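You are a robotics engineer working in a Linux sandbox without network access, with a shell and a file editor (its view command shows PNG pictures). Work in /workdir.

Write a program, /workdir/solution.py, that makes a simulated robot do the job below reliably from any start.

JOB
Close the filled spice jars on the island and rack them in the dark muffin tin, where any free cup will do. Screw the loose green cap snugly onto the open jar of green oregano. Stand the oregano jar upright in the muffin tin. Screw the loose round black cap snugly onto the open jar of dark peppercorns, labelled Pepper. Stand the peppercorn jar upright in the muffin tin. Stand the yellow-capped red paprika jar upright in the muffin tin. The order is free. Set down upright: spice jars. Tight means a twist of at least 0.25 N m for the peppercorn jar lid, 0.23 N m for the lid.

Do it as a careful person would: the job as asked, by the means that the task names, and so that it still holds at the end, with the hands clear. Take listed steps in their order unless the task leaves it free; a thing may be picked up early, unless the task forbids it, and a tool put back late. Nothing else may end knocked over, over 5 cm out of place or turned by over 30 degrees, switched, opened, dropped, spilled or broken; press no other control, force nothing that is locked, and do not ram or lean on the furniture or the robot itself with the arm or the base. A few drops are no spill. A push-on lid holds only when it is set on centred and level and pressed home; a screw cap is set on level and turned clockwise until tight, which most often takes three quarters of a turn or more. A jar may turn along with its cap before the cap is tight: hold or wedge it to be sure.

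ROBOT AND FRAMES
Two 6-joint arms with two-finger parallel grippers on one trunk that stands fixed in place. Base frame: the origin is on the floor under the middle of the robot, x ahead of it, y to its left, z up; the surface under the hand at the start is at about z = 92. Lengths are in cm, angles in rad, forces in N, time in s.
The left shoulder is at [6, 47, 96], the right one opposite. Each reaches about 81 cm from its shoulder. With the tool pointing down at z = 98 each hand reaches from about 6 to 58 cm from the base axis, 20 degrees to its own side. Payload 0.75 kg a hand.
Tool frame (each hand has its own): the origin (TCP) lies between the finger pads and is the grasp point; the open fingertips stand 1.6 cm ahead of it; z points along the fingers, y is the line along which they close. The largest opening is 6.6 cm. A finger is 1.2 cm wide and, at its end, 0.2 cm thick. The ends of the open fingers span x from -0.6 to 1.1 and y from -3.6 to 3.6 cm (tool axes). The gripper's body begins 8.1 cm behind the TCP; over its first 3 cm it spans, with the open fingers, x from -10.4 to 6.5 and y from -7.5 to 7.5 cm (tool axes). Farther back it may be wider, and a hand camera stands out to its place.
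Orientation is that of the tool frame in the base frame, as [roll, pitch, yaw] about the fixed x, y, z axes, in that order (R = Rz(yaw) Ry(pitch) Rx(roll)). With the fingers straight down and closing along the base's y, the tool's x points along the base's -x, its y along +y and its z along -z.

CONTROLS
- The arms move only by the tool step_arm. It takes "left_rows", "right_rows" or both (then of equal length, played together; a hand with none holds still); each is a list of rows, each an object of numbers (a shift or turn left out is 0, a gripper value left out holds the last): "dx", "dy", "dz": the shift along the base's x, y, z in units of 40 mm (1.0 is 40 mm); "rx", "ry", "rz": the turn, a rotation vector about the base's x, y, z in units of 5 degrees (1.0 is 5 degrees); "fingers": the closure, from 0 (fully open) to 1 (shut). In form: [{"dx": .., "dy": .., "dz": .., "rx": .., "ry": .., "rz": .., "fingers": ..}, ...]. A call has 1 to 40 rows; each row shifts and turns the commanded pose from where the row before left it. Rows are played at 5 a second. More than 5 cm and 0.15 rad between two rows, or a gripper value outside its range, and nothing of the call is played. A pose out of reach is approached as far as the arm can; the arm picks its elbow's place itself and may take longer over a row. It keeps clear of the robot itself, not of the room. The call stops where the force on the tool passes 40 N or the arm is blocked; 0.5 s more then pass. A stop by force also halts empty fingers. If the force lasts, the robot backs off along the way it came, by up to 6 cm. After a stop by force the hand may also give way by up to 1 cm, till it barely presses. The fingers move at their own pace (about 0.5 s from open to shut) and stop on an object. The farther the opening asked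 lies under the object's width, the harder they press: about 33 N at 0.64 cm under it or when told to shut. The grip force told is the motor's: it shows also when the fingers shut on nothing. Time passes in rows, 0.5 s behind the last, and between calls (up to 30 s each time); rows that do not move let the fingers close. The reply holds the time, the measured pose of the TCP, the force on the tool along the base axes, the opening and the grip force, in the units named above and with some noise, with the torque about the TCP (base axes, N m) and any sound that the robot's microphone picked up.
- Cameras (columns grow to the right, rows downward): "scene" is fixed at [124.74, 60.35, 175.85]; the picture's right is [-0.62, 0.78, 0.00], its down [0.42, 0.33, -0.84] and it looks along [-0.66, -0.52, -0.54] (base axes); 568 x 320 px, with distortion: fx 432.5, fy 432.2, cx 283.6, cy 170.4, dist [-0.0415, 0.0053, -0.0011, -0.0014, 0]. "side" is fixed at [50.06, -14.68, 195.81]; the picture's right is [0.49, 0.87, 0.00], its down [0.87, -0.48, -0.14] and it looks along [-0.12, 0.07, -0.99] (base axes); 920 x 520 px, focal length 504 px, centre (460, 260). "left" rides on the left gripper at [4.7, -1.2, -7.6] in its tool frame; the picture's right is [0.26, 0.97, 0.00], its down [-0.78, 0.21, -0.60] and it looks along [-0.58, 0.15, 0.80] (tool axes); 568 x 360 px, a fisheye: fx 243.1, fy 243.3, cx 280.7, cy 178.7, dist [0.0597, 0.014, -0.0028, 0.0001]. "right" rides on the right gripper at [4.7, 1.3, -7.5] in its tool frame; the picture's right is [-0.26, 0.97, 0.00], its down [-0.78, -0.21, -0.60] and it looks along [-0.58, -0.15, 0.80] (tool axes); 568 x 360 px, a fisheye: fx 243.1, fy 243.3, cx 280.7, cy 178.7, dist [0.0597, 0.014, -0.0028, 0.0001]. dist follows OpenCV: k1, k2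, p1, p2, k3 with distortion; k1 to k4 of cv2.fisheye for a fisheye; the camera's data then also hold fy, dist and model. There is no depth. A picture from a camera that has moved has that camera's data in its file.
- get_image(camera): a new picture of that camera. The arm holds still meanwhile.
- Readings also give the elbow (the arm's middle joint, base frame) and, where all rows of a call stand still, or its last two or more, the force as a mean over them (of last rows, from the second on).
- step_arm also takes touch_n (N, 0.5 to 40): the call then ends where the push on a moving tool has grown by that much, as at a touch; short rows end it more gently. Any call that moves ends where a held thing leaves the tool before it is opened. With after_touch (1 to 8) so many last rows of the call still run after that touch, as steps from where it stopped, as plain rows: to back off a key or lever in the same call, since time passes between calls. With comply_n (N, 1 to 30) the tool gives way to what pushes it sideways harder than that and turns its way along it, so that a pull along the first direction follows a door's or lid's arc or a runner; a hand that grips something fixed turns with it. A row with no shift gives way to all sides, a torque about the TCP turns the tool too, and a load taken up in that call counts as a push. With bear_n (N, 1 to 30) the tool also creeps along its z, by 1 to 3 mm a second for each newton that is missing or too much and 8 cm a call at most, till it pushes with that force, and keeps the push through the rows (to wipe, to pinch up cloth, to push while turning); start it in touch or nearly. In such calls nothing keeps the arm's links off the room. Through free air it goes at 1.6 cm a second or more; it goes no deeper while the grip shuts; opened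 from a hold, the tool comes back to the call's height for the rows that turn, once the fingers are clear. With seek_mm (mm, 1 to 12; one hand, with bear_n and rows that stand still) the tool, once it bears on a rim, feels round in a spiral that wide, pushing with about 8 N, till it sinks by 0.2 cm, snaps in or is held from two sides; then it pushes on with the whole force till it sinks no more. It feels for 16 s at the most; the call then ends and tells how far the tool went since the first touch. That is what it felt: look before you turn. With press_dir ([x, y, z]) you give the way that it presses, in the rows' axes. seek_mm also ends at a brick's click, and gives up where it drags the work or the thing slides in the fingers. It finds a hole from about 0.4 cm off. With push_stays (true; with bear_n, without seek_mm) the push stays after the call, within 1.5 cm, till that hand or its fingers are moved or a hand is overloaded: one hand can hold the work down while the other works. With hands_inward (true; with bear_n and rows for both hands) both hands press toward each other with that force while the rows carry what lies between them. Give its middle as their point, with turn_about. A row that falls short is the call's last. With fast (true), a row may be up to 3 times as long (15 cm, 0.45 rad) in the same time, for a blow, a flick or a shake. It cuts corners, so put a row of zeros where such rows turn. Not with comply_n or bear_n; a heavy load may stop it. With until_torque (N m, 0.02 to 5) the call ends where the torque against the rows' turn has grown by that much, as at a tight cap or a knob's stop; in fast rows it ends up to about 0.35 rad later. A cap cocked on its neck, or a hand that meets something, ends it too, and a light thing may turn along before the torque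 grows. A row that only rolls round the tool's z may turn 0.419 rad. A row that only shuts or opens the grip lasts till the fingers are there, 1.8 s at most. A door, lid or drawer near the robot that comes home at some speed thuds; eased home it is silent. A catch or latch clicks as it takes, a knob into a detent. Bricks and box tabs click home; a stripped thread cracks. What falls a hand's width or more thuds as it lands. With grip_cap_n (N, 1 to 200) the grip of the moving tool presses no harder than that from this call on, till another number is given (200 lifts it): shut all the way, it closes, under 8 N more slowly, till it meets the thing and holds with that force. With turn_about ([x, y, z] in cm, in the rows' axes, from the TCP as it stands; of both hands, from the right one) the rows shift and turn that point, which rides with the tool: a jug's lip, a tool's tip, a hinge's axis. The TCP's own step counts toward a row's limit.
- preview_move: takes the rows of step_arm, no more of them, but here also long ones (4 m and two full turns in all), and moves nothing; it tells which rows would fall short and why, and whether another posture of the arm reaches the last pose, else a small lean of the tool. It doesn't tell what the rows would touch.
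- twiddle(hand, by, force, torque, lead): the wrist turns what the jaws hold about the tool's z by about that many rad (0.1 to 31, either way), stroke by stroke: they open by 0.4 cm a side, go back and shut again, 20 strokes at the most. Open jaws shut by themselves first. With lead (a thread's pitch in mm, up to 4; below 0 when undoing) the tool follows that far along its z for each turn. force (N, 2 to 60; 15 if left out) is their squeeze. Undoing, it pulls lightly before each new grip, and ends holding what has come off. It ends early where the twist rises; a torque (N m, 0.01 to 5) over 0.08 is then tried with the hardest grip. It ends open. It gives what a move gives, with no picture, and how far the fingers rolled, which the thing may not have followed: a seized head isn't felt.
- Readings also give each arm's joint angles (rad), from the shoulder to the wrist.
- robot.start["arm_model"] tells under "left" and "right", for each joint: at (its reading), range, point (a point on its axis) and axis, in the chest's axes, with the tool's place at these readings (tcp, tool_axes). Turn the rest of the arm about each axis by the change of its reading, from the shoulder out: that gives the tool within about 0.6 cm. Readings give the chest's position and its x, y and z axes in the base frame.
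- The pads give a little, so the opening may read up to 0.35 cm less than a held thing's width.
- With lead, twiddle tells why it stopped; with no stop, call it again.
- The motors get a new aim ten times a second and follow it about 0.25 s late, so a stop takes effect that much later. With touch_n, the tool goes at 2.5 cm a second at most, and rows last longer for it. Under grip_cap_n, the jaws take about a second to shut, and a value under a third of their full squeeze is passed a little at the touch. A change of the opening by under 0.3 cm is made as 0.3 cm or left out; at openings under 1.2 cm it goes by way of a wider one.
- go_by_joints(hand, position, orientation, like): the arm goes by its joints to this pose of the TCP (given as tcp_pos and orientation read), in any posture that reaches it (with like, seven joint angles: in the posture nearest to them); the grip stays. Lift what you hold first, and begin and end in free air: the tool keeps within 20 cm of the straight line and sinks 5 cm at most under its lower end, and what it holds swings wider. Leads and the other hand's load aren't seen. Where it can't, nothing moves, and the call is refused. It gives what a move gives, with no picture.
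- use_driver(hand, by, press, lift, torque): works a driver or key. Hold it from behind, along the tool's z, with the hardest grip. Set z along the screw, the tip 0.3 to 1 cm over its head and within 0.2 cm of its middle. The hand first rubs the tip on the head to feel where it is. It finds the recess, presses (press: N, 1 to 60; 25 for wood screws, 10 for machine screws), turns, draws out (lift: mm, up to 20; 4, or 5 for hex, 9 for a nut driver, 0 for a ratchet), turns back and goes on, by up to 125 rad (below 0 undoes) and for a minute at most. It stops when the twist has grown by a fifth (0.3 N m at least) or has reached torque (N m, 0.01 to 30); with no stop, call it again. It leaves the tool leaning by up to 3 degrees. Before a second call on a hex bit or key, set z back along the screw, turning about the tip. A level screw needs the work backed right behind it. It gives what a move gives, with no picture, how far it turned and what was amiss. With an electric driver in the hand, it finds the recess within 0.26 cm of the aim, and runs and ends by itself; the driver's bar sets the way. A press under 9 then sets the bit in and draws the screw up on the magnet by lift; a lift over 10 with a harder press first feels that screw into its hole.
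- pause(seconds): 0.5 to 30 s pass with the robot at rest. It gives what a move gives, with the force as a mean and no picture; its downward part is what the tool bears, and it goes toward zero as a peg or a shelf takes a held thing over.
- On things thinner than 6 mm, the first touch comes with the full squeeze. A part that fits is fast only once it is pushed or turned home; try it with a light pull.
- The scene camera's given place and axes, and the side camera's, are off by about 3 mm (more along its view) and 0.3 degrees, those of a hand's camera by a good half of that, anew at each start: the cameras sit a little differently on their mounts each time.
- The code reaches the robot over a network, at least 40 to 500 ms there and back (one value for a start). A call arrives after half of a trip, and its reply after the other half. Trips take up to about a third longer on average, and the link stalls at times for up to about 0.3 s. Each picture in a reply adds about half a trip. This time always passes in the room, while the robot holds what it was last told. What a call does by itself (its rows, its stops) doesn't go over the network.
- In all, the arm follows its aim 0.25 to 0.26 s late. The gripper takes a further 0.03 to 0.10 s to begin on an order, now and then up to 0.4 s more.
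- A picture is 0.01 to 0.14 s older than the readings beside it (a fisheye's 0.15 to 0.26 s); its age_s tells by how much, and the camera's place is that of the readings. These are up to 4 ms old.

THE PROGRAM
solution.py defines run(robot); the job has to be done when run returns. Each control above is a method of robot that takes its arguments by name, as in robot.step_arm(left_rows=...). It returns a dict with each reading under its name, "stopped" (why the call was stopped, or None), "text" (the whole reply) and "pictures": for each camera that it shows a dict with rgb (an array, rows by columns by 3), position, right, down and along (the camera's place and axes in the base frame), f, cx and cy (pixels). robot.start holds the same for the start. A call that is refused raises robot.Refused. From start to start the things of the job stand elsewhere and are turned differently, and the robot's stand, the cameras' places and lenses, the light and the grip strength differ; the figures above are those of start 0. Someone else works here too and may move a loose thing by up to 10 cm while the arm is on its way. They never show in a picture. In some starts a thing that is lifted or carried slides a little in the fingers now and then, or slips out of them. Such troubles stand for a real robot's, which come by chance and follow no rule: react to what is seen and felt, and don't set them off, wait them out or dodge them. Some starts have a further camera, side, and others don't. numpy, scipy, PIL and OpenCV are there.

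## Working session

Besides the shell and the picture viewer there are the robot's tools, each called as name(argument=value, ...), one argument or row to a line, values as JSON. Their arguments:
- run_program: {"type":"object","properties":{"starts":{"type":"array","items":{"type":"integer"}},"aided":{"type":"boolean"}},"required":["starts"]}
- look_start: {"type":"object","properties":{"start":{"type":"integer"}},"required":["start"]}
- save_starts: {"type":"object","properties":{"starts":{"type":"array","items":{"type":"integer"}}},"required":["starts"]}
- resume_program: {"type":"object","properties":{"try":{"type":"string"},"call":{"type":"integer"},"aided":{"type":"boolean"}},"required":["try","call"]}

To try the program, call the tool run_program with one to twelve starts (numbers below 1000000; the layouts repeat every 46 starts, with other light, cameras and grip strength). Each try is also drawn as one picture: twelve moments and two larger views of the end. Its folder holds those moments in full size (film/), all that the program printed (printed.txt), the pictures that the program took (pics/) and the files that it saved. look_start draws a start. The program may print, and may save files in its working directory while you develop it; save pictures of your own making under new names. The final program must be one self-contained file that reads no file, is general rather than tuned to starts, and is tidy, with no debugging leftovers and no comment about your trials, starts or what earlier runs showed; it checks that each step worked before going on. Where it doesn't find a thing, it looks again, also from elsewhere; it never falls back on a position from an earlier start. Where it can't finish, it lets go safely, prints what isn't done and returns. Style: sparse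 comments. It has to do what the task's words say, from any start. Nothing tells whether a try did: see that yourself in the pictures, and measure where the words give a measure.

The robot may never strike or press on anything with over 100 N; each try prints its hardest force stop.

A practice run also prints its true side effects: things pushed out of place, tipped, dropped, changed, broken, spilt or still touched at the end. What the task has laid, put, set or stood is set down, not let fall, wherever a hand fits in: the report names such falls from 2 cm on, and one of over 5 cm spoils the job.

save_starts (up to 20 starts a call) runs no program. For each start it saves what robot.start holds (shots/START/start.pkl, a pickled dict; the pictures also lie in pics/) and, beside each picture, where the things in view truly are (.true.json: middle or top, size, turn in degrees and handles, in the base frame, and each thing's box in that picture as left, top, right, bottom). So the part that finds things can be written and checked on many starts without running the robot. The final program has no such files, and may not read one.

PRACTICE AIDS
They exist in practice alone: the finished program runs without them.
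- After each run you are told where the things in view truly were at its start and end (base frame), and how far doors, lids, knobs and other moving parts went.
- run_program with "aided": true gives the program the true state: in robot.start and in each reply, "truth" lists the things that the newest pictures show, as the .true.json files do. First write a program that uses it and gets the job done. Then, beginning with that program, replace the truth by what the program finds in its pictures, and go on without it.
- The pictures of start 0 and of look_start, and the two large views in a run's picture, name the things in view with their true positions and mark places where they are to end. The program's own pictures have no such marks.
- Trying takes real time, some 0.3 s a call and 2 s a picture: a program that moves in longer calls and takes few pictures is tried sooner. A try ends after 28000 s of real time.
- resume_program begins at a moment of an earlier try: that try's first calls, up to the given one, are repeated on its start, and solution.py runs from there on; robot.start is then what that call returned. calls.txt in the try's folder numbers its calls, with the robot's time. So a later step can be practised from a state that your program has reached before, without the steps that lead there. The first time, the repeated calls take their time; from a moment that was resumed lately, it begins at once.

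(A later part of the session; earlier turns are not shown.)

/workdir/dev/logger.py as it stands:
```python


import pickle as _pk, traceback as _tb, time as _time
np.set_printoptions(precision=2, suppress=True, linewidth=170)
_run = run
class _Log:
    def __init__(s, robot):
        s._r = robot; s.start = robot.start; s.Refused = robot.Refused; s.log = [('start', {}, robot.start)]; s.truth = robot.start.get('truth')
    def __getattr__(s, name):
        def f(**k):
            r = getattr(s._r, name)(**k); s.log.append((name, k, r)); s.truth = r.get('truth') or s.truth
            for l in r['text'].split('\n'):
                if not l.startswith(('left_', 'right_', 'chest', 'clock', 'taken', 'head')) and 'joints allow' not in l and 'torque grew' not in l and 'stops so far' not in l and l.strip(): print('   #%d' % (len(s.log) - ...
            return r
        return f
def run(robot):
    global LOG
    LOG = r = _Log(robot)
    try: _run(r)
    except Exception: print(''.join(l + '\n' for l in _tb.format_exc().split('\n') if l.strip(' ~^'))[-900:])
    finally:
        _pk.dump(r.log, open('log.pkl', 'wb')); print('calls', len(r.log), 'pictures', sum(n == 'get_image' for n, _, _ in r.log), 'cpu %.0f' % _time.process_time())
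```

```bash
cd /workdir && cat dev/src/8_eyes*
```

```text
# ---------------------------------------------------------------- looking

SURVEY = ((60, 0), (35, 0), (65, 80), (90, 0), (65, -80))  # pitches and rolls of the hand, in degrees


class Moved(Trouble):
    """Something is no longer where the plan had it."""


class Eyes:
    def __init__(self, link, world):
        self.link, self.world = link, world
        arms, pictures = {arm.name: arm for arm in world.arms}, link.last["pictures"]
        self.cameras = {name: Camera(name, arms.get(name)) for name in pictures}
        self.lens = {arm: View(pictures[arm.name], self.cameras[arm.name]) for arm in world.arms}

    def picture(self, name):
        view = View(self.link.call("get_image", camera=name)["pictures"][name], self.cameras[name])
        for arm in self.world.arms:
            if arm is not view.camera.arm:
                view.hide_arm(arm)
        if self.world.counter:
            classify(view, self.world.counter.points, self.world.standing() + self.world.loads())
        return view

    def look(self, arm):
        self.link.call("pause", seconds=.5)
        return self.picture(arm.name)

    def overview(self):
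        return [self.picture(name) for name, camera in self.cameras.items() if not camera.arm]

    def look_from_above(self, arm, points, pitch, roll=0):
        """A picture from well above the counter, from where the hand's camera sees these points best."""
        lens, best = self.lens[arm], (-1, None)
        room = cv2.distanceTransform(1 - lens.hidden, cv2.DIST_L2, 3)
        for turn, radius, z in itertools.product(np.arange(-30, 31, 10) * DEG, range(26, 64, 6), (113, 117, 122, 128)):
            heading = arm.heading(points.mean(0)) + turn
            q = arm.solve(arm.polar(heading, radius, z), aim(heading, pitch * DEG, roll * DEG))
            if arm.allows(q) and q[2] > .8 and arm_points(arm, q)[:, 2].min() > TABLE + 18:
                pos, R = lens.placed(lens.camera.errors, q)
                size = np.sqrt(pos[2] - points[:, 2]) / norm(points - pos) ** 1.5
                score = np.minimum(sample(room, lens.project(points, pos, R)), 25) @ size
                best = max(best, (score, q), key=lambda pair: pair[0])
        arm.swing_to(best[1])
        return self.look(arm)

    def first_tin(self, fixed):
        tin, score = search_tin(fixed)
        for arm in self.world.arms:
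            if score < .55:
                view = self.look_from_above(arm, Tin(62, 0, 90 * DEG).edges()[0], 50)
                tin, score = max((tin, score), search_tin([view], blur=1.6), key=lambda pair: pair[1])
                arm.park()
        return tin

    def survey(self):
        """Finds the tin, calibrates all cameras and both arms on it, and maps the counter."""
        world, matches = self.world, []
        for arm in world.arms:
            arm.park()
        views = self.overview()
        tin = self.first_tin(views)
        for arm in world.arms:
            own = []
            for pitch, roll in SURVEY:
                views.append(self.look_from_above(arm, tin.edges()[0], pitch, roll))
                match = match_tin(views[-1], tin, turn_to_tin(views[-1], tin))
                if match:
                    own.append((views[-1], match))
                    calibrate(own, tin)
            arm.park()
            if len(own) < 3:
                raise Trouble("the muffin tin was not found")
            matches += own
        for _ in range(2):
            tin = calibrate(matches, tin)[0]
            for view in views:
                view.recalibrate()
            matches = [(view, match) for view in views if (match := match_tin(view, tin, view.R))]
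        world.tin = tin
        points = Grid(tin.xy - 30, tin.xy + 30, 1).plane(TABLE).reshape(-1, 3)
        for view in views:
            classify(view, points[abs(tin.distance(points) - 6) < 4], [tin])
        world.counter = Counter(views, tin)
        views += self.scan()
        self.find(views)
        world.counter = Counter(views, tin, world.standing())

    def scan(self, places=((20, 80), (-5, 65))):
        """Pictures of the strip of counter between the robot and the tin."""
        views, tin = [], self.world.tin
        for arm in self.world.arms:
            for middle, pitch in places:
                points = Grid((tin.x - 33, -16), (tin.x - 14, 17), 3).plane(TABLE + 3).reshape(-1, 3)
                views.append(self.look_from_above(arm, points + [0, arm.side * middle, 0], pitch))
            arm.park()
        return views

    def search(self, attempt):
        """Finds the tin and all loose things anew, from other places at each attempt."""
        world = self.world
        views = self.overview() + self.scan((((25, 75), (0, 70)), ((35, 60), (12, 90), (-15, 55)))[attempt % 2])
        bare = [view.without([jar for jar in world.jars if jar.racked]) for view in views]
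        if not any(refit_tin(view, world.tin) for view in bare):
            tin = search_tin(bare, world.tin.xy - 36, world.tin.xy + 36)[0]
            tin.yaw += np.pi * round((world.tin.yaw - tin.yaw) / np.pi)
            world.move_tin(next(filter(None, (refit_tin(view, tin) for view in bare[::-1])), world.tin))
        self.find(views)

    def spot(self, views, thing):
        """The place where the views show the thing's colours and edges best: how well, and where."""
        world, grid = self.world, Grid((20, -80), (85, 80), .6)
        votes, best = vote(views, thing, grid, world.tin, world.standing())[0], (.05, None)
        votes *= (world.counter.grid.lookup(world.counter.inside, grid.xy) > 1.5) & (world.tin.distance(grid.xy) > 1.5)
        for other in world.standing():
            votes[norm(grid.xy - other.xy) < 3.5] = 0
        for _ in range(3):
            xy, score = grid.best(votes)
            votes[norm(grid.xy - xy) < 4] = 0
            if score > .25:
                near = sorted(views, key=lambda view: norm(view.pos - at(xy, TABLE)))
                fits = sorted(itertools.islice(filter(None, (self.examine(view, thing, xy) for view in near)), 5),
                              key=lambda pair: -pair[0])
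                if fits:
                    best = max(best, (score * np.mean([fit for fit, _ in fits[:3]]), fits[0][1]), key=lambda pair: pair[0])
        return best

    def find(self, views):
        """Places all things that are not known to be racked."""
        world = self.world
        last = {jar: jar.xy for jar in world.jars if not jar.confirmed}
        for jar in last:
            jar.xy, jar.base, jar.cup = None, TABLE, None
        for cap in world.caps:
            cap.xy = None
        for jar, xy in last.items():
            if jar.tight and xy is not None and world.tin.distance(xy) < 2:
                self.find_in_tin(views, jar, xy)
            else:
                self.find_on_counter(views, jar)

    def find_on_counter(self, views, jar):
        """Places the jar and its cap, and tells whether a cap that was brought to it sits on it."""
        if jar.offered and not jar.tight:
            jar.wear_cap(jar.closed_height + .2)
            on_jar, jar.xy = self.spot(views, jar)
            if on_jar < max(.15, self.spot(views, jar.cap)[0]):
                jar.lose_cap()
                jar.xy = None
        if jar.xy is None:
            jar.xy = self.spot(views, jar)[1]
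        if not jar.capped:
            jar.cap.xy = self.spot(views, jar.cap)[1]

    def find_in_tin(self, views, jar, xy):
        """Looks for the jar in the cups near xy, then on the counter. If it is not seen, the nearest cup is kept clear."""
        world = self.world
        places, taken = world.tin.place(CUPS)[:, :2], [other.cup for other in world.jars]
        cups = [int(k) for k in np.argsort(norm(places - xy)) if k not in taken][:4]
        arm = min(world.arms, key=lambda arm: arm.reach(xy))
        close = [self.look_from_above(arm, at(xy, TIN_TOP + 5) + 6 * circle(6), pitch) for pitch in (45, 70)]
        arm.park()
        for cup in cups:
            jar.xy, jar.base, jar.cup = places[cup], CUP_FLOOR, cup
            jar.confirmed = any(self.stands(view, jar) for view in close)
            if jar.confirmed:
                return
        jar.xy, jar.base, jar.cup = None, TABLE, None
        score, jar.xy = self.spot(views + close, jar)
        if score < .2:
            jar.xy, jar.base, jar.cup = places[cups[0]], CUP_FLOOR, cups[0]

    def clear_view(self, view, thing, xy):
        """The view without whatever stands before the thing."""
        nearer = [t for t in self.world.standing() if t is not thing and norm(t.xy - view.pos[:2]) < norm(xy - view.pos[:2])]
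        return view.without(nearer + self.world.loads())

    def examine(self, view, thing, xy, reach=2.1):
        """How well the thing fits near xy and where exactly, or None if the view cannot tell."""
        view, foot = self.clear_view(view, thing, xy), at(xy, thing.base)
        if shows(view, thing, foot) is None:
            return None
        ray = unit(foot + thing.grip_height * UP - view.pos)
        if ray[2] > -.35:  # a level view says little about distance
            foot, fit = fit_shape(view, thing.shape, foot, ways=np.array([unit(np.cross(UP, ray)), UP]), reach=(reach, .6))
        else:
            foot, fit = fit_shape(view, thing.shape, foot, reach=reach)
        return fit * (shows(view, thing, foot) or 0), foot[:2]

    def check_others(self, view, target):
        for thing in self.world.loose():
            if thing is not target and thing.xy is not None and norm(thing.xy - view.pos[:2]) < 30:
                clear = self.clear_view(view, thing, thing.xy)
                shades = [shows(clear, thing, thing.foot() + shift) for shift in circle(5)]
                if None not in shades and max(shades) < .15:
                    raise Moved(f"the {thing.name} is not where it was")

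    def check_tin(self, view):
        """Corrects the tin's place from a hand's view, or at least makes sure that it is still there."""
        world = self.world
        covering = world.standing() + world.loads()
        tin = refit_tin(view.without(covering), world.tin)
        if tin:
            return world.move_tin(tin)
        for view in self.overview():
            tin = refit_tin(view.without(covering), world.tin)
            if tin and norm(tin.xy - world.tin.xy) < 1.2:
                return
        raise Moved("the muffin tin is not where it was")

    def locate(self, view, thing):
        """Corrects the thing's place from a close view. Returns by how much."""
        others = [t for t in self.world.standing() if t is not thing]
        grid = Grid(thing.xy - 12, thing.xy + 12, .4)
        votes = vote([view], thing, grid, self.world.tin, others + self.world.loads())[0]
        best = .13, None
        for trust, xy, reach in ((1.35, thing.xy, .75), (1.1, thing.xy, 2.1), (1, grid.best(votes)[0], 2.1)):
            fit, xy = self.examine(view, thing, xy, reach) or (0, xy)
            if all(norm(xy - other.xy) > 2.5 for other in others):
                best = max(best, (trust * fit, xy), key=lambda pair: pair[0])
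        if best[1] is None:
            raise Moved(f"the {thing.name} is not where it was")
        shift, thing.xy = norm(best[1] - thing.xy), best[1]
        return shift

    def stands(self, view, jar):
        """Whether the racked jar's cap is seen right above its cup."""
        cup = at(self.world.tin.place(CUPS[jar.cup]), jar.base)
        return fit_shape(self.clear_view(view, jar, jar.xy), jar.top, cup, reach=1.05)[1] > .33

    def check_racked(self, view, jar):
        jar.confirmed = self.stands(view, jar)
        if not jar.confirmed:
            raise Moved(f"the {jar.name} cannot be made out in its cup")

    def note_jar(self, view, load):
        """Keeps the look of a held jar, to tell later whether it has moved in the fingers."""
        load.shape = load.thing.shape + (Pattern(view, load.thing.radius, (.3, 7.6), *load.placed()),)
        load.fit = fit_shape(view, load.shape, *load.placed(), np.zeros((1, 3)), 0)[1]

    def track_jar(self, view, load):
        """Corrects how the held jar sits in the fingers; unseen, it is taken to hang by its top. Returns the change."""
        (foot, axes), (p, R) = load.placed(), load.arm.pose()
        across = unit(np.cross(R[:, 1], p - view.pos))
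        ways = np.array([.6 * across, 2 * np.cross(across, R[:, 1]), R[:, 1]])

        def best(foot, axes, tilts, reach):
            fits = [(*fit_shape(view, load.shape, p + turn @ (foot - p), turn @ axes, ways, reach), turn @ axes)
                    for turn in rot(np.outer(tilts, R[:, 1]) * DEG)]
            return max(fits, key=lambda fit: fit[1] - .1 * norm(fit[2][:, 2] - axes[:, 2]))

        still = fit_shape(view, load.shape, foot, axes, ways / 2, 0)[1]
        if still > max(.8 * load.fit, .25):
            return 0
        taken, upright = load.placed(as_taken=True)
        found, _, turned = best(taken - 2 * upright[:, 2], upright, np.arange(-30, 31, 6), (6, 1.5, 0))
        found, fit, turned = best(found, turned, np.arange(-4.5, 5, 1.5), (.6, .3, 0))
        if max(fit, still) < min(.22, .7 * load.fit):
            load.put(taken - (load.thing.height - load.thing.grip_height - .5) * upright[:, 2], upright[:, 2])
            load.seen = False
        elif fit > still + .07:
            load.put(found, turned[:, 2])
            load.seen = True
            self.note_jar(view, load)
        elif load.seen:
            load.fit = still
        return norm(load.placed()[0] - foot)

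    def measure_cap(self, view, load):
        """Corrects where the held cap sits between the fingers. Returns how far it has slid down."""
        (foot, axes), R = load.placed(), load.arm.pose()[1]
        axis = axes[:, 2]
        level = np.array([np.cross(R[:, 1], axis), R[:, 1]])
        fits = [fit_shape(view, load.shape, foot - slide * axis, axes, level, .6) for slide in (0, .45, .9)]
        found, fit = max(fits, key=lambda pair: pair[1] - .08 * (foot - pair[0]) @ axis)
        if fit < .25:
            return 0
        load.put(found, axis)
        return (foot - found) @ axis

    def cap_in_place(self, view, load):
        """Whether the held cap's near edge, which is seen against the counter, is still where it was."""
        foot, axes = load.placed()
        return fit_shape(view, load.thing.shape[1:2], foot, axes, axes.T[:1], 0)[1] > .25
```

```bash
cd /workdir && cat dev/src/9_job*; cat dev/trace.py dev/build.sh
```

```text
# ---------------------------------------------------------------- the job

SNUG = .52  # N m as the wrist reads it, with about 0.1 of its own friction
SNUG_ENOUGH = .43  # where the jar turns in the steadying hand before that
STEPS, SETBACKS = 50, 15
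BORE = 1.8  # inner radius of a cap


class Job:
    def __init__(self, robot):
        self.link = Link(robot)
        self.arms = [Arm(self.link, name) for name in ("left", "right")]
        self.world = World(self.arms)
        self.eyes = Eyes(self.link, self.world)
        self.planner = Planner(self.world)

    def check(self, arm, stopped=None):
        if arm.load and arm.opening() < 2 * arm.load.thing.radius - 1.2:
            thing = arm.load.thing
            thing.xy, arm.load = arm.load.placed()[0][:2], None
            raise Moved(f"the {thing.name} slipped out of the {arm.name} hand")
        if stopped and arm.joints()[2] > .95:  # a stretched arm reads its own friction as a large force
            raise Trouble(f"the {arm.name} arm was stopped: {stopped}")

    def travel(self, arm, pose, target=None):
        for _ in range(3):
            stopped = arm.follow(self.world.route(arm, arm.solve(*pose), target))
            self.check(arm, stopped)
            if norm(arm.pose()[0] - pose[0]) < (1.5 if stopped else 3.5):
                return
        raise Trouble(f"the {arm.name} arm does not get through")

    def rest(self, arm):
        if norm(arm.pose()[0] - arm.rest()[0]) > 4:
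            self.travel(arm, arm.rest())

    def approach(self, grip, thing):
        """Comes up to the thing, looking again at each stage, and ends with the open pads around it."""
        arm, near = grip.arm, near_look(thing)
        self.travel(arm, grip.facing(thing.grip_point(), 15), thing)
        view = self.eyes.look(arm)
        self.eyes.locate(view, thing)
        self.eyes.check_others(view, thing)
        for _ in range(3):
            self.travel(arm, grip.pose(thing.grip_point(), near), thing)
            if self.eyes.locate(self.eyes.look(arm), thing) < 1:
                break
        else:
            raise Moved(f"the {thing.name} cannot be made out")
        arm.settle(*grip.pose(thing.grip_point(), .55 * near), within=.3)
        if self.eyes.locate(self.eyes.look(arm), thing) > 1:
            raise Moved(f"the {thing.name} is not where it was")
        self.check(arm, arm.move(*grip.pose(thing.grip_point()), step=1))
        arm.settle(*grip.pose(thing.grip_point()))

    def grasp(self, arm, thing):
        if abs(arm.fingers(1) - (2 * thing.radius - .15)) > .6:
            raise Moved(f"the {arm.name} hand missed the {thing.name}")

    def pick(self, grip, thing):
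        arm = grip.arm
        self.approach(grip, thing)
        self.grasp(arm, thing)
        p, R = arm.pose()
        foot = thing.foot() - R[:, 1] * ((thing.grip_point() - p) @ R[:, 1])
        arm.load = Load(thing, grip, foot, (p, R))
        if isinstance(thing, Jar):
            view = self.eyes.picture(arm.name)
            found, fit = fit_shape(view, thing.shape, foot, ways=np.eye(3), reach=(.75, .75, .45))
            arm.load = Load(thing, grip, found if fit > .25 else foot, (p, R))
            self.eyes.note_jar(view, arm.load)

    def watch(self, arm, view=None):
        """Looks at the held thing. Returns how far it has moved in the fingers."""
        self.check(arm)
        measure = self.eyes.track_jar if isinstance(arm.load.thing, Jar) else self.eyes.measure_cap
        return measure(view or self.eyes.picture(arm.name), arm.load)

    def over_tin(self, load):
        return self.world.tin.distance(load.placed()[0]) < load.thing.radius + .3

    def lift(self, arm):
        """Lifts the held thing clear of what is under it. Tells whether it still sits well in the fingers."""
        load = arm.load
        for _ in range(3):
            rise = (TIN_TOP if self.over_tin(load) else TABLE) + HOVER - load.placed()[0][2]
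            if rise < .8:
                break
            p, R = arm.pose()
            self.check(arm, arm.move(*arm.drawn_in(p + (rise + .3) * UP, R), step=.7))
            self.watch(arm)
        return load.slid() < load.thing.height / 6

    def look_past_load(self, arm):
        view = self.eyes.look(arm)
        self.check(arm)
        return view

    def upright(self, grip, foot):
        """The pose that stands the held thing on that point."""
        load, R = grip.arm.load, grip.pose(foot)[1]
        R = rot(np.cross(R @ load.axis, UP)) @ R
        return foot - R @ load.foot, R

    def haul(self, grip, foot, anyhow):
        """Carries the held thing in short stretches, with a look at it after each. Gives up if it slides far."""
        arm, load = grip.arm, grip.arm.load
        for _ in range(8):
            if not (anyhow or self.over_tin(load) or load.slid() < load.thing.height / 6):
                return False
            if self.lift(arm) or anyhow or self.over_tin(load):
                path = self.world.route(arm, arm.solve(*self.upright(grip, foot)))[1:]
                while path:
                    n = 2 if self.world.tin.distance(load.placed()[0]) < 9 else 4
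                    self.check(arm, arm.follow(halved([arm.joints()] + path[:n])))
                    path = path[n:]
                    if self.watch(arm) > .4:
                        break
                else:
                    return True
        raise Trouble(f"the {load.thing.name} keeps sliding in the fingers")

    def lower(self, arm, p, R):
        """Lowers the tool to p, and a little farther, till its load bears on something."""
        lowest = p[2] - 1 - (0 if arm.load.seen else arm.load.slid())
        if arm.pose()[0][2] > p[2] + 1.2:
            self.check(arm, arm.move(p + .7 * UP, R, step=.6))
        for _ in range(12):
            z = arm.pose()[0][2]
            arm.move(at(p, z - .7), R, step=.35)
            self.check(arm)
            if z - arm.pose()[0][2] < .2 or arm.force()[2] > 22 or arm.pose()[0][2] < lowest:
                return

    def withdraw(self, arm, back):
        """Lets go and draws the hand back along its fingers."""
        arm.relax()
        if arm.opening() > 1.5:
            arm.fingers(0)
        arm.load = None
        p, R = arm.pose()
        arm.move(*arm.drawn_in(p - back * R[:, 2] + .5 * UP, R), step=1.2)
        if arm.opening() < OPEN - .3:
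            arm.fingers(0)

    def set_down(self, grip, xy, cup=None):
        arm, thing, floor = grip.arm, grip.arm.load.thing, TABLE if cup is None else CUP_FLOOR
        self.lower(arm, *self.upright(grip, at(xy, floor)))
        if isinstance(thing, Jar):
            self.watch(arm)
            foot, axes = arm.load.placed()
            caught = self.over_tin(arm.load) and foot[2] > floor + 1.6
            if arm.load.seen and (caught or axes[2, 2] < np.cos(14 * DEG)) and arm.load.balks < 3:
                arm.load.balks += 1
                raise Trouble(f"the {thing.name} does not go down")
            thing.cup = cup
        thing.xy, thing.base = arm.load.placed()[0][:2], floor
        self.withdraw(arm, near_look(thing))

    def sink(self, grip, xy):
        """Lowers the held jar into a cup, and tells whether it went in without catching."""
        arm = grip.arm
        arm.settle(*self.upright(grip, at(xy, TIN_TOP + HOVER / 2)), within=.25, tries=4)
        for height in (2.1, 1):
            self.check(arm, arm.move(*self.upright(grip, at(xy, CUP_FLOOR + height)), step=.4))
            if self.watch(arm) > .5:
                foot = arm.load.placed()[0]
                return norm(foot - at(xy, CUP_FLOOR)) < 1.2
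        return True

    def rack(self, grip, cup):
        arm, jar = grip.arm, grip.arm.load.thing
        for _ in range(4):
            if not self.haul(grip, self.world.tin.place(CUPS[cup]) + HOVER * UP, False) or not arm.load.seen:
                break
            self.eyes.check_tin(self.look_past_load(arm))
            xy = self.world.tin.place(CUPS[cup])[:2]
            if self.sink(grip, xy):
                self.set_down(grip, xy, cup)
                return self.eyes.check_racked(self.eyes.look(arm), jar)
        self.put_down(arm)

    def carry(self, plan):
        arm = plan.take.arm
        self.pick(plan.take, plan.thing)
        if plan.cup is not None:
            self.rack(plan.give, plan.cup)
        elif self.haul(plan.give, at(plan.xy, TABLE + HOVER), False):
            self.set_down(plan.give, plan.xy)
        else:
            self.put_down(arm)

    def find_mouth(self, grip, jar):
        """Looks into the jar from straight above, past the held cap."""
        arm = grip.arm
        for _ in range(3):
            R = grip.pose(jar.foot())[1]
            self.travel(arm, arm.drawn_in(jar.foot() + (jar.height + 6.5) * UP - R @ [3, -1.2 * arm.side, 0], R))
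            view = self.look_past_load(arm)
            if not self.eyes.cap_in_place(view, arm.load):
                raise Trouble(f"the {jar.cap.name} has shifted in the fingers")
            foot, fit = fit_shape(view.without([arm.load]), jar.mouth, jar.foot())
            shift = norm(foot[:2] - jar.xy)
            if fit < .25:
                shift = self.eyes.locate(view, jar) + 1
            else:
                jar.xy = foot[:2]
            if self.planner.seat_cost(arm, jar, jar.xy, -1) == np.inf:
                break
            if shift < 1:
                return
        raise Moved(f"the {jar.name} is not where it was")

    def seat(self, grip, jar, aside):
        """Hooks the tilted cap over the near side of the neck and levels it. Tells whether it sank in."""
        arm, out = grip.arm, at(unit(jar.xy - grip.arm.shoulder[:2]), 0)
        mouth = jar.foot() + jar.height * UP + aside * np.cross(UP, out)
        depth = jar.height + jar.cap.height - jar.closed_height - .3

        def pose(across, height, tilt):
            turn = rot(np.cross(out, UP) * tilt * DEG)
            R, low_edge = turn @ self.upright(grip, mouth)[1], mouth + (across - BORE) * out + height * UP
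            return low_edge + BORE * turn @ out - R @ arm.load.foot, R

        arm.move(*pose(-2.2, 1.9, 22))
        arm.move(*pose(-1.4, 1.1, 22), step=.3)
        arm.move(*pose(-.75, .45, 22), step=.3)
        jar.offered = True
        arm.follow(arm.through([arm.pose(), pose(.35, -.62, 22), pose(.3, -.65, 12), pose(.2, -.8, 0)], .2))
        self.lower(arm, *pose(0, -depth, 0))
        seated = arm.load.placed()[0][2] < mouth[2] - depth + .5
        arm.relax()
        if not seated:
            self.check(arm, arm.move(*pose(0, 2, 0), step=.7))
        return seated

    def cap(self, arm, jar):
        """Sets the loose cap on the jar's neck and gives it a first half turn."""
        grip = Grip(arm, DOWN, SEAT_TURN)
        self.pick(self.planner.cap_grip(arm, jar.cap), jar.cap)
        if not self.lift(arm):
            return self.put_down(arm)
        for aside in (0, 0, .2, -.2, 0):
            self.find_mouth(grip, jar)
            if self.seat(grip, jar, aside):
                break
        else:
            raise Trouble(f"the {jar.cap.name} does not go onto the {jar.name}")
        arm.roll(FIRST_TURN, 7.5 * DEG, bear_n=3, until_torque=.2)
        jar.xy = arm.load.placed()[0][:2]
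        jar.wear_cap(jar.closed_height + .2)
        self.withdraw(arm, 6)

    def tighten(self, arm, jar):
        holder = self.world.other(arm)
        self.approach(steadying(holder), jar)
        self.grasp(holder, jar)
        holder.relax()
        self.twist(arm, jar)
        self.withdraw(arm, 7)
        self.rest(arm)
        self.withdraw(holder, 8)

    def twist(self, arm, jar):
        """Turns the cap clockwise, stroke by stroke, till the wrist feels it snug."""
        holder, grip = self.world.other(arm), self.planner.twist_grip(arm, jar.xy)
        self.travel(arm, grip.pose(jar.foot() + jar.height * UP, 6), jar)
        foot, fit = fit_shape(self.eyes.look(arm), jar.top, jar.foot(), reach=1.2)
        if fit < .25:
            raise Moved(f"the {jar.cap.name} is not on the {jar.name}")
        offset = foot[:2] - holder.pose()[0][:2]
        R = replace(grip, turn=grip.turn + STROKE / 2).pose(foot)[1]
        arm.settle(foot + (jar.height + 2.5) * UP, R, within=.25, tries=3)
        wanted = SNUG
        for stroke in range(10):
            top = max(jar.closed_height, jar.height - .1 * stroke) + .4
            arm.settle(at(holder.pose()[0][:2] + offset, jar.base + top) - .1 * R[:, 0], R)
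            self.grasp(arm, jar.cap)
            if arm.roll(STROKE, 5 * DEG, bear_n=3, until_torque=.3):
                if self.snug(arm, wanted):
                    jar.tight, jar.xy = True, holder.pose()[0][:2] + offset
                    return jar.wear_cap(jar.closed_height)
                wanted = max(wanted - .03, SNUG_ENOUGH)
            arm.relax()
            arm.fingers(.1)
        raise Trouble(f"the {jar.cap.name} does not come tight")

    def snug(self, arm, wanted):
        twists = []
        for _ in range(12):
            arm.roll(2 * DEG, DEG)
            twists.append(arm.read("moment")[2])
            if len(twists) > 1 and min(twists[-2:]) > wanted - .06 and np.mean(twists[-2:]) > wanted:
                return True
        return False

    def put_down(self, arm):
        """Sets what the hand holds on the counter: where it is, if there is room, or else on the nearest bare place."""
        load, (p, R) = arm.load, arm.pose()
        load.thing.xy = xy = load.placed()[0][:2]
        grip = Grip(arm, load.pitch, wrap(np.arctan2(-R[0, 1], R[1, 1]) - arm.heading(xy)))
        if not self.planner.has_room(load.thing, xy):
            places = [(0, xy, None) for xy in self.planner.spots(load.thing, 2)]
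            plan = self.planner.transfer(load.thing, places, [(0, grip)], False)
            if plan:
                grip, xy = plan.give, plan.xy
                self.haul(grip, at(xy, TABLE + HOVER), True)
        self.set_down(grip, xy)

    def clear_hands(self):
        for arm in sorted(self.arms, key=lambda arm: -arm.pose()[0][2]):
            if arm.load:
                arm.relax()
                self.put_down(arm)
            elif arm.pose()[0][2] < TABLE + 17 or arm.opening() < OPEN - .3:
                self.withdraw(arm, 7)
            self.rest(arm)

    def step(self):
        action, *args = self.planner.next_step()
        getattr(self, action)(*args)
        for arm in self.arms:
            self.rest(arm)

    def undone(self):
        left = [f"the {jar.cap.name} is not tight on the {jar.name}" for jar in self.world.jars if not jar.tight]
        return left + [f"the {jar.name} is not seen standing in the tin" for jar in self.world.jars if not jar.confirmed]

    def work(self):
        setbacks, unsure = 0, False
        for _ in range(STEPS):
            if setbacks >= SETBACKS or not (unsure or self.undone()):
                return
            try:
                if self.world.counter is None:
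                    self.eyes.survey()
                elif unsure:
                    self.clear_hands()
                    self.eyes.search(setbacks)
                unsure = False
                if self.undone():
                    self.step()
            except Trouble as why:
                print(f"Setback: {why}.")
                setbacks, unsure = setbacks + (3 if isinstance(why, Stuck) else 1), True

    def let_go(self):
        for _ in range(3 if self.world.counter else 0):
            try:
                return self.clear_hands()
            except Trouble as why:
                print(f"While letting go: {why}.")


def run(robot):
    job = Job(robot)
    try:
        job.work()
    finally:
        job.let_go()
        print("Not done: " + "; ".join(job.undone()) + "." if job.undone() else "All three jars are closed and racked.")


def tstr(*keys):
    return ' '.join('%s(%.1f,%.1f,%.1f y%d t%s)' % (t['name'][:3] + t['name'][-3:], *t['centre'], t['yaw'], t.get('tilt')) for t in LOG.truth or [] if any(k in t['name'] for k in keys or ('lid', 'jar')))
def ncall(): return len(LOG.log) - 1 + OFFSET
OFFSET = 0
def _wrap(cls, name, after):
    f = getattr(cls, name)
    def g(self, *a, **k):
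        r = f(self, *a, **k); after(self, r, *a, **k); return r
    setattr(cls, name, g)
import sys as _sys, types as _types
_sys.modules['solmod'] = _m = _types.ModuleType('solmod')
for _k, _v in list(globals().items()):
    if isinstance(_v, type) and _v.__module__ == __name__: _v.__module__ = 'solmod'; setattr(_m, _k, _v)
def save_state(job):
    import pickle
    rb = job.link.robot; job.link.robot = None; pickle.dump(job, open('state%d.pkl' % ncall(), 'wb')); job.link.robot = rb
def load_state(robot, run, n):
    global OFFSET
    import pickle
    job = pickle.load(open('/workdir/runs/%s/state%d.pkl' % (run, n), 'rb')); job.link.robot = robot; OFFSET = n
    jars, caps = make_things()
    for old, new in zip(job.world.jars + job.world.caps, jars + caps):
        state = {k: getattr(old, k) for k in ('xy', 'base', 'capped', 'tight', 'cup', 'cap', 'offered', 'confirmed') if hasattr(old, k)}; h = old.height
        old.__dict__ = {**new.__dict__, **state}
    for j in job.world.jars:
        if j.cap and j.capped: j.wear_cap(j.closed_height + .2 * (not j.tight))
    for c in job.eyes.cameras.values(): c.__dict__.setdefault('counter_shade', None)
    return job
def _step(self, r):
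    a = r[1]
    print('#%d' % ncall(), '%s%s%d%s' % (a.thing.name[:3], a.take.arm.name[0].upper(), round(a.take.pitch / DEG), '>%d,%d' % tuple(a.xy) if a.cup is None else '=%d' % a.cup) if r[0] == 'carry' else r[0][0].upper() + a.name[0] + r[2].name[:3], end=' ')
_wrap(Planner, 'next_step', _step)
def _surv(self, r):
    import pickle
    pickle.dump(({n: c.errors for n, c in self.cameras.items()}, (self.world.tin.x, self.world.tin.y, self.world.tin.yaw)), open('cal.pkl', 'wb'))
_wrap(Eyes, 'survey', _surv)
_ostep = Job.step
def _jstep(self): save_state(self); _ostep(self)
Job.step = _jstep

_oinit = Trouble.__init__
def _tinit(self, *a): _oinit(self, *a); print('!#%d' % ncall(), end=' ')
Trouble.__init__ = _tinit

def note(*a):
    with open('details.txt', 'a') as f: print('#%d' % ncall(), *a, file=f)
def tnear(thing, xy=None):
    T = [t for t in LOG.truth or [] if ('lid' in t['name'] if 'cap' in thing.name else t['name'].endswith('jar'))]
    return min(T, key=lambda t: norm(np.array(t['centre'][:2]) - (thing.xy if xy is None else xy)), default=None)
def terr(thing):
    t = tnear(thing); return None if t is None else (thing.xy - t['centre'][:2]).round(2)
_wrap(Eyes, 'locate', lambda s, r, v, t: note('loc', t.name[:3], 'd%.0f' % norm(v.pos - t.grip_point()), 'shift %.2f' % r, 'err', terr(t)))
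def _ml(s, r, v, l):
    foot, axes = l.placed(); t = tnear(l.thing, foot[:2]); half = {'pap': 5, 'ore': 5, 'pep': 6.15, 'gre': .9, 'bla': 1.1}[l.thing.name[:3]]
    note('load', l.thing.name[:3], 'moved %.2f fit %.2f' % (r, l.fit), 'foot', foot.round(1), 't%d' % (np.arccos(min(1, axes[2, 2])) / DEG), t and 'err %s t%d' % ((foot + half * axes[:, 2] - t['centre']).round(1), t['tilt']), 'o%.2f' % l.arm.opening())
    if r > .4: print('~%.1f%s' % (r, '' if l.seen else '?'), end=' ')
_wrap(Eyes, 'measure_cap', _ml); _wrap(Eyes, 'track_jar', _ml)
def _seat(s, r, g, j, aside):
    t, c = tnear(j), tnear(j.cap, j.xy); note('seat', j.name[:3], r, aside, t and (np.subtract(c['centre'], t['centre']).round(1), c['tilt'], t['tilt'])); print('S' if r else 's', end=' ')
_wrap(Job, 'seat', _seat)
def _stands(s, r, v, j):
    cup = at(s.world.tin.place(CUPS[j.cup]), j.base); foot, fit = fit_shape(s.clear_view(v, j, j.xy), j.top, cup); t = tnear(j)
    note('stands', j.name[:3], r, '%.2f' % fit, (foot - cup)[:2], t and (t['centre'], t['tilt']))
_wrap(Eyes, 'stands', _stands)
def _sn(s, r, a, w):
    L = LOG.log; i = max(k for k in range(len(L)) if 'until_torque' in L[k][1])
    note('snug', r, ['%.0f:%.2f' % (x[2][a.name + '_joint angles'][6] / DEG, x[2][a.name + '_moment'][2]) for x in L[i - 1:]])
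_wrap(Job, 'snug', _sn)
_wrap(Eyes, 'spot', lambda s, r, v, t: note('spot', t.name[:3], '%.2f' % r[0], r[1]))
_wrap(Job, 'grasp', lambda s, r, a, t: note('grasp', t.name[:3], a.opening()))
#!/bin/bash
# build.sh [extra files]: dev build (with logger); build.sh final
cd /workdir
if [ "$1" = final ]; then cat dev/src/[1-9]_*.py > solution.py; else cat dev/src/[1-9]_*.py "$@" dev/logger.py > solution.py; fi
cat dev/src/[1-9]_*.py > dev/sol.py
python -c "import ast;ast.parse(open('solution.py').read())"
```

```bash
cd /workdir; cat dev/t_cap.py dev/replay.py dev/t_hand.py dev/t_show.py; ls runs | tail -60 | tr '\n' ' '
```

```text
from t_fit import *
import re,types
ims=[]
for run in sys.argv[1:]:
    L,tin,arms,cams,V=calibrated(run); lines=open(f'/workdir/runs/{run}/details.txt').read().split('\n')
    for a,b in zip(lines,lines[1:]):
        if ' grasp ' in a and re.search(' load (gre|bla)',b):
            i=int(a.split()[0][1:]); cap=make_things()[1][a.split()[2]=='bla']
            v0=V[max(k for k in V if k<i)]; arm=v0.camera.arm; arm.link.last=L[i][2]; p,R=arm.pose()
            if R[2,2]>-.99: continue
            cap.xy=fit_shape(v0,cap.shape,at((p+R@PAD)[:2],TABLE),reach=1)[0][:2]
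            foot=cap.foot()-R[:,1]*((cap.grip_point()-p)@R[:,1]); load=Load(cap,types.SimpleNamespace(arm=arm,pitch=0),foot,(p,R)); f0=load.foot
            out='%s %d %s'%(run[9:],i,cap.name[:3]); t0=None
            for j in range(i+1,len(L)):
                if any('fingers' in row for row in L[j][1].get(arm.name+'_rows',[])) or 'bear_n' in L[j][1]: break
                if j not in V or V[j].camera.arm is not arm: continue
                v=V[j]; arm.link.last=v.state; p,R=arm.pose(); foot,axes=load.placed(); ways=np.array([np.cross(R[:,1],axes[:,2]),R[:,1],axes[:,2]])
                t=min([t for t in v.truth if 'lid' in t['name']],key=lambda t:norm(t['centre']-p)); tr=(t['centre']-p)@R; t0=tr if t0 is None else t0
                f3,s3=fit_shape(v,cap.shape,foot-.3*axes[:,2],axes,ways,(.6,.3,.75)); fn,sn=fit_shape(v,cap.shape[1:2],foot,axes,ways[:1],.9)
                f=lambda x:'%.2f,%.2f'%(x[0],x[2])
                out+=' | %d T %s t%d F %s(%.2f) N %.2f(%.2f)'%(j,f(tr-t0),t['tilt'],f((f3-p)@R-f0),s3,((fn-p)@R-f0)[0],sn)
            print(out)
import sys; sys.path.insert(0,'/workdir/dev')
from sol import *; import pickle, glob, os, time
np.set_printoptions(precision=2,suppress=True,linewidth=170)
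def load(run): return pickle.load(open(f'/workdir/runs/{run}/log.pkl','rb'))
def truth_of(tr):
    o={}; jars=sorted([t for t in tr if t['name']=='spice jar'],key=lambda t:t['centre'][1])
    for t in tr:
        n=t['name']
        if n=='muffin tin': o['tin']=t
        elif n=='peppercorn jar': o['pep']=t
        elif n=='peppercorn jar lid': o['bla']=t
        elif n=='lid': o['gre' if t['centre'][2]<96 else 'yel']=t
    if len(jars)==2: o['pap'],o['ore']=jars
    return o
def views_of(L,cal=None,upto=None):
    class R_: start=L[0][2]
    link=Link(R_); arms={n:Arm(link,n) for n in ('left','right')}; out={}
    cams={n:Camera(n,arms.get(n)) for n in L[0][2]['pictures']}
    for n,e in (cal or {}).items():
        cams[n].errors=e
        if n in arms: arms[n].zero=e[:6]
    for i,(n,k,r) in enumerate(L[:upto]):
        if 'left_tcp_pos' in r: link.last=r
        if i==0: continue
        for c,p in r['pictures'].items():
            v=View(p,cams[c]); v.rgb=p['rgb']; v.name=c; v.state=link.last; v.truth=r.get('truth')
            for a in arms.values():
                if a is not v.camera.arm: v.hide_arm(a)
            out[i]=v
    return arms,cams,out
def calibrated(run,n=12):
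    L=load(run); f=f'/workdir/runs/{run}/cal.pkl'
    if not os.path.exists(f):
        arms,cams,V=views_of(L); H=list(V.values())[:n]; tin,_=search_tin([v for v in H if not v.camera.arm])
        M=[(v,match_tin(v,tin,turn_to_tin(v,tin) if v.camera.arm else v.R)) for v in H]; tin,e=calibrate([m for m in M if m[1]],tin)
        [v.recalibrate() for v in H]
        M=[(v,match_tin(v,tin,v.R)) for v in H]; tin,e=calibrate([m for m in M if m[1]],tin); print(run,np.array(e))
        pickle.dump(({n:c.errors for n,c in cams.items()},(tin.x,tin.y,tin.yaw)),open(f,'wb'))
    cal,t=pickle.load(open(f,'rb'))
    return (L,Tin(*t))+views_of(L,cal)
def resumed(run,base,n):
    """log of a resumed run, with the base run's calibration"""
    L=load(base)[:n+1]+load(run)[1:]; cal,t=pickle.load(open(f'/workdir/runs/{base}/cal.pkl','rb'))
    return (L,Tin(*t))+views_of(L,cal)
import sys; sys.path.insert(0,'/workdir/dev')
from t_fit import *
ims=[]; C={}
for a in sys.argv[2:]:
    run,i=a.split(':'); L=C.get(run) or load(run); C[run]=L; i=int(i)
    while L[i][0]!='get_image': i+=1
    im=list(L[i][2]['pictures'].values())[0]['rgb'][0:240,170:390,::-1]; im=cv2.resize(im,None,fx=1.6,fy=1.6,interpolation=cv2.INTER_CUBIC); im=(255*(im/255)**.7).astype(np.uint8)
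    cv2.putText(im,'%s:%d'%(run[4:],i),(5,14),0,.5,(0,0,255),1); ims.append(im)
sheet(ims,int(sys.argv[1]))
# t_show.py run arm from to [names]: readings per call
import sys; sys.path.insert(0,'/workdir/dev')
from events import *
run,a,i0,i1=sys.argv[1],sys.argv[2],int(sys.argv[3]),int(sys.argv[4]); keys=sys.argv[5:]
L=pickle.load(open(f'/workdir/runs/{run}/log.pkl','rb')); TR=tracks(L)
for i in range(i0,min(i1+1,len(L))):
    n,k,r=L[i]
    if 'left_tcp_pos' not in r: print(i,n,k); continue
    rows=k.get(a+'_rows',[])
    print(i,n[:4],len(rows),{x:y for x,y in k.items() if 'rows' not in x} or '','t%.1f'%r['clock'],np.array(r[a+'_tcp_pos']),'F',np.array(r.get(a+'_mean force',r[a+'_ft_force'])).round(0),'o%.2f g%.0f'%(r[a+'_opening'],r[a+'_gripper_force']),*['%s %s t%s'%(key[:6],np.array(t['centre']),t.get('tilt')) for key,t in TR[i].items() if any(key.startswith(x) for x in keys)])
011_start3 011_start31 011_start39 012_start0 012_start21 012_start22 012_start31 012_start39 013_start0 013_start12 013_start21 013_start5 014_start0 015_start0 016_start0 017_start0 018_start0 019_start1 019_start2 019_start3 019_start6 019_start7 019_start9 020_start3 021_start3 022_start1 022_start10 022_start11 022_start13 022_start2 022_start6 022_start7 022_start9 023_start11 024_start1 024_start6 025_start10 025_start11 025_start13 025_start14 025_start15 025_start16 025_start17 025_start18 025_start19 025_start2 025_start7 025_start9 026_start2 026_start20 026_start23 026_start24 026_start25 026_start26 026_start27 026_start28 026_start29 026_start30 026_start32 026_start33 
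```

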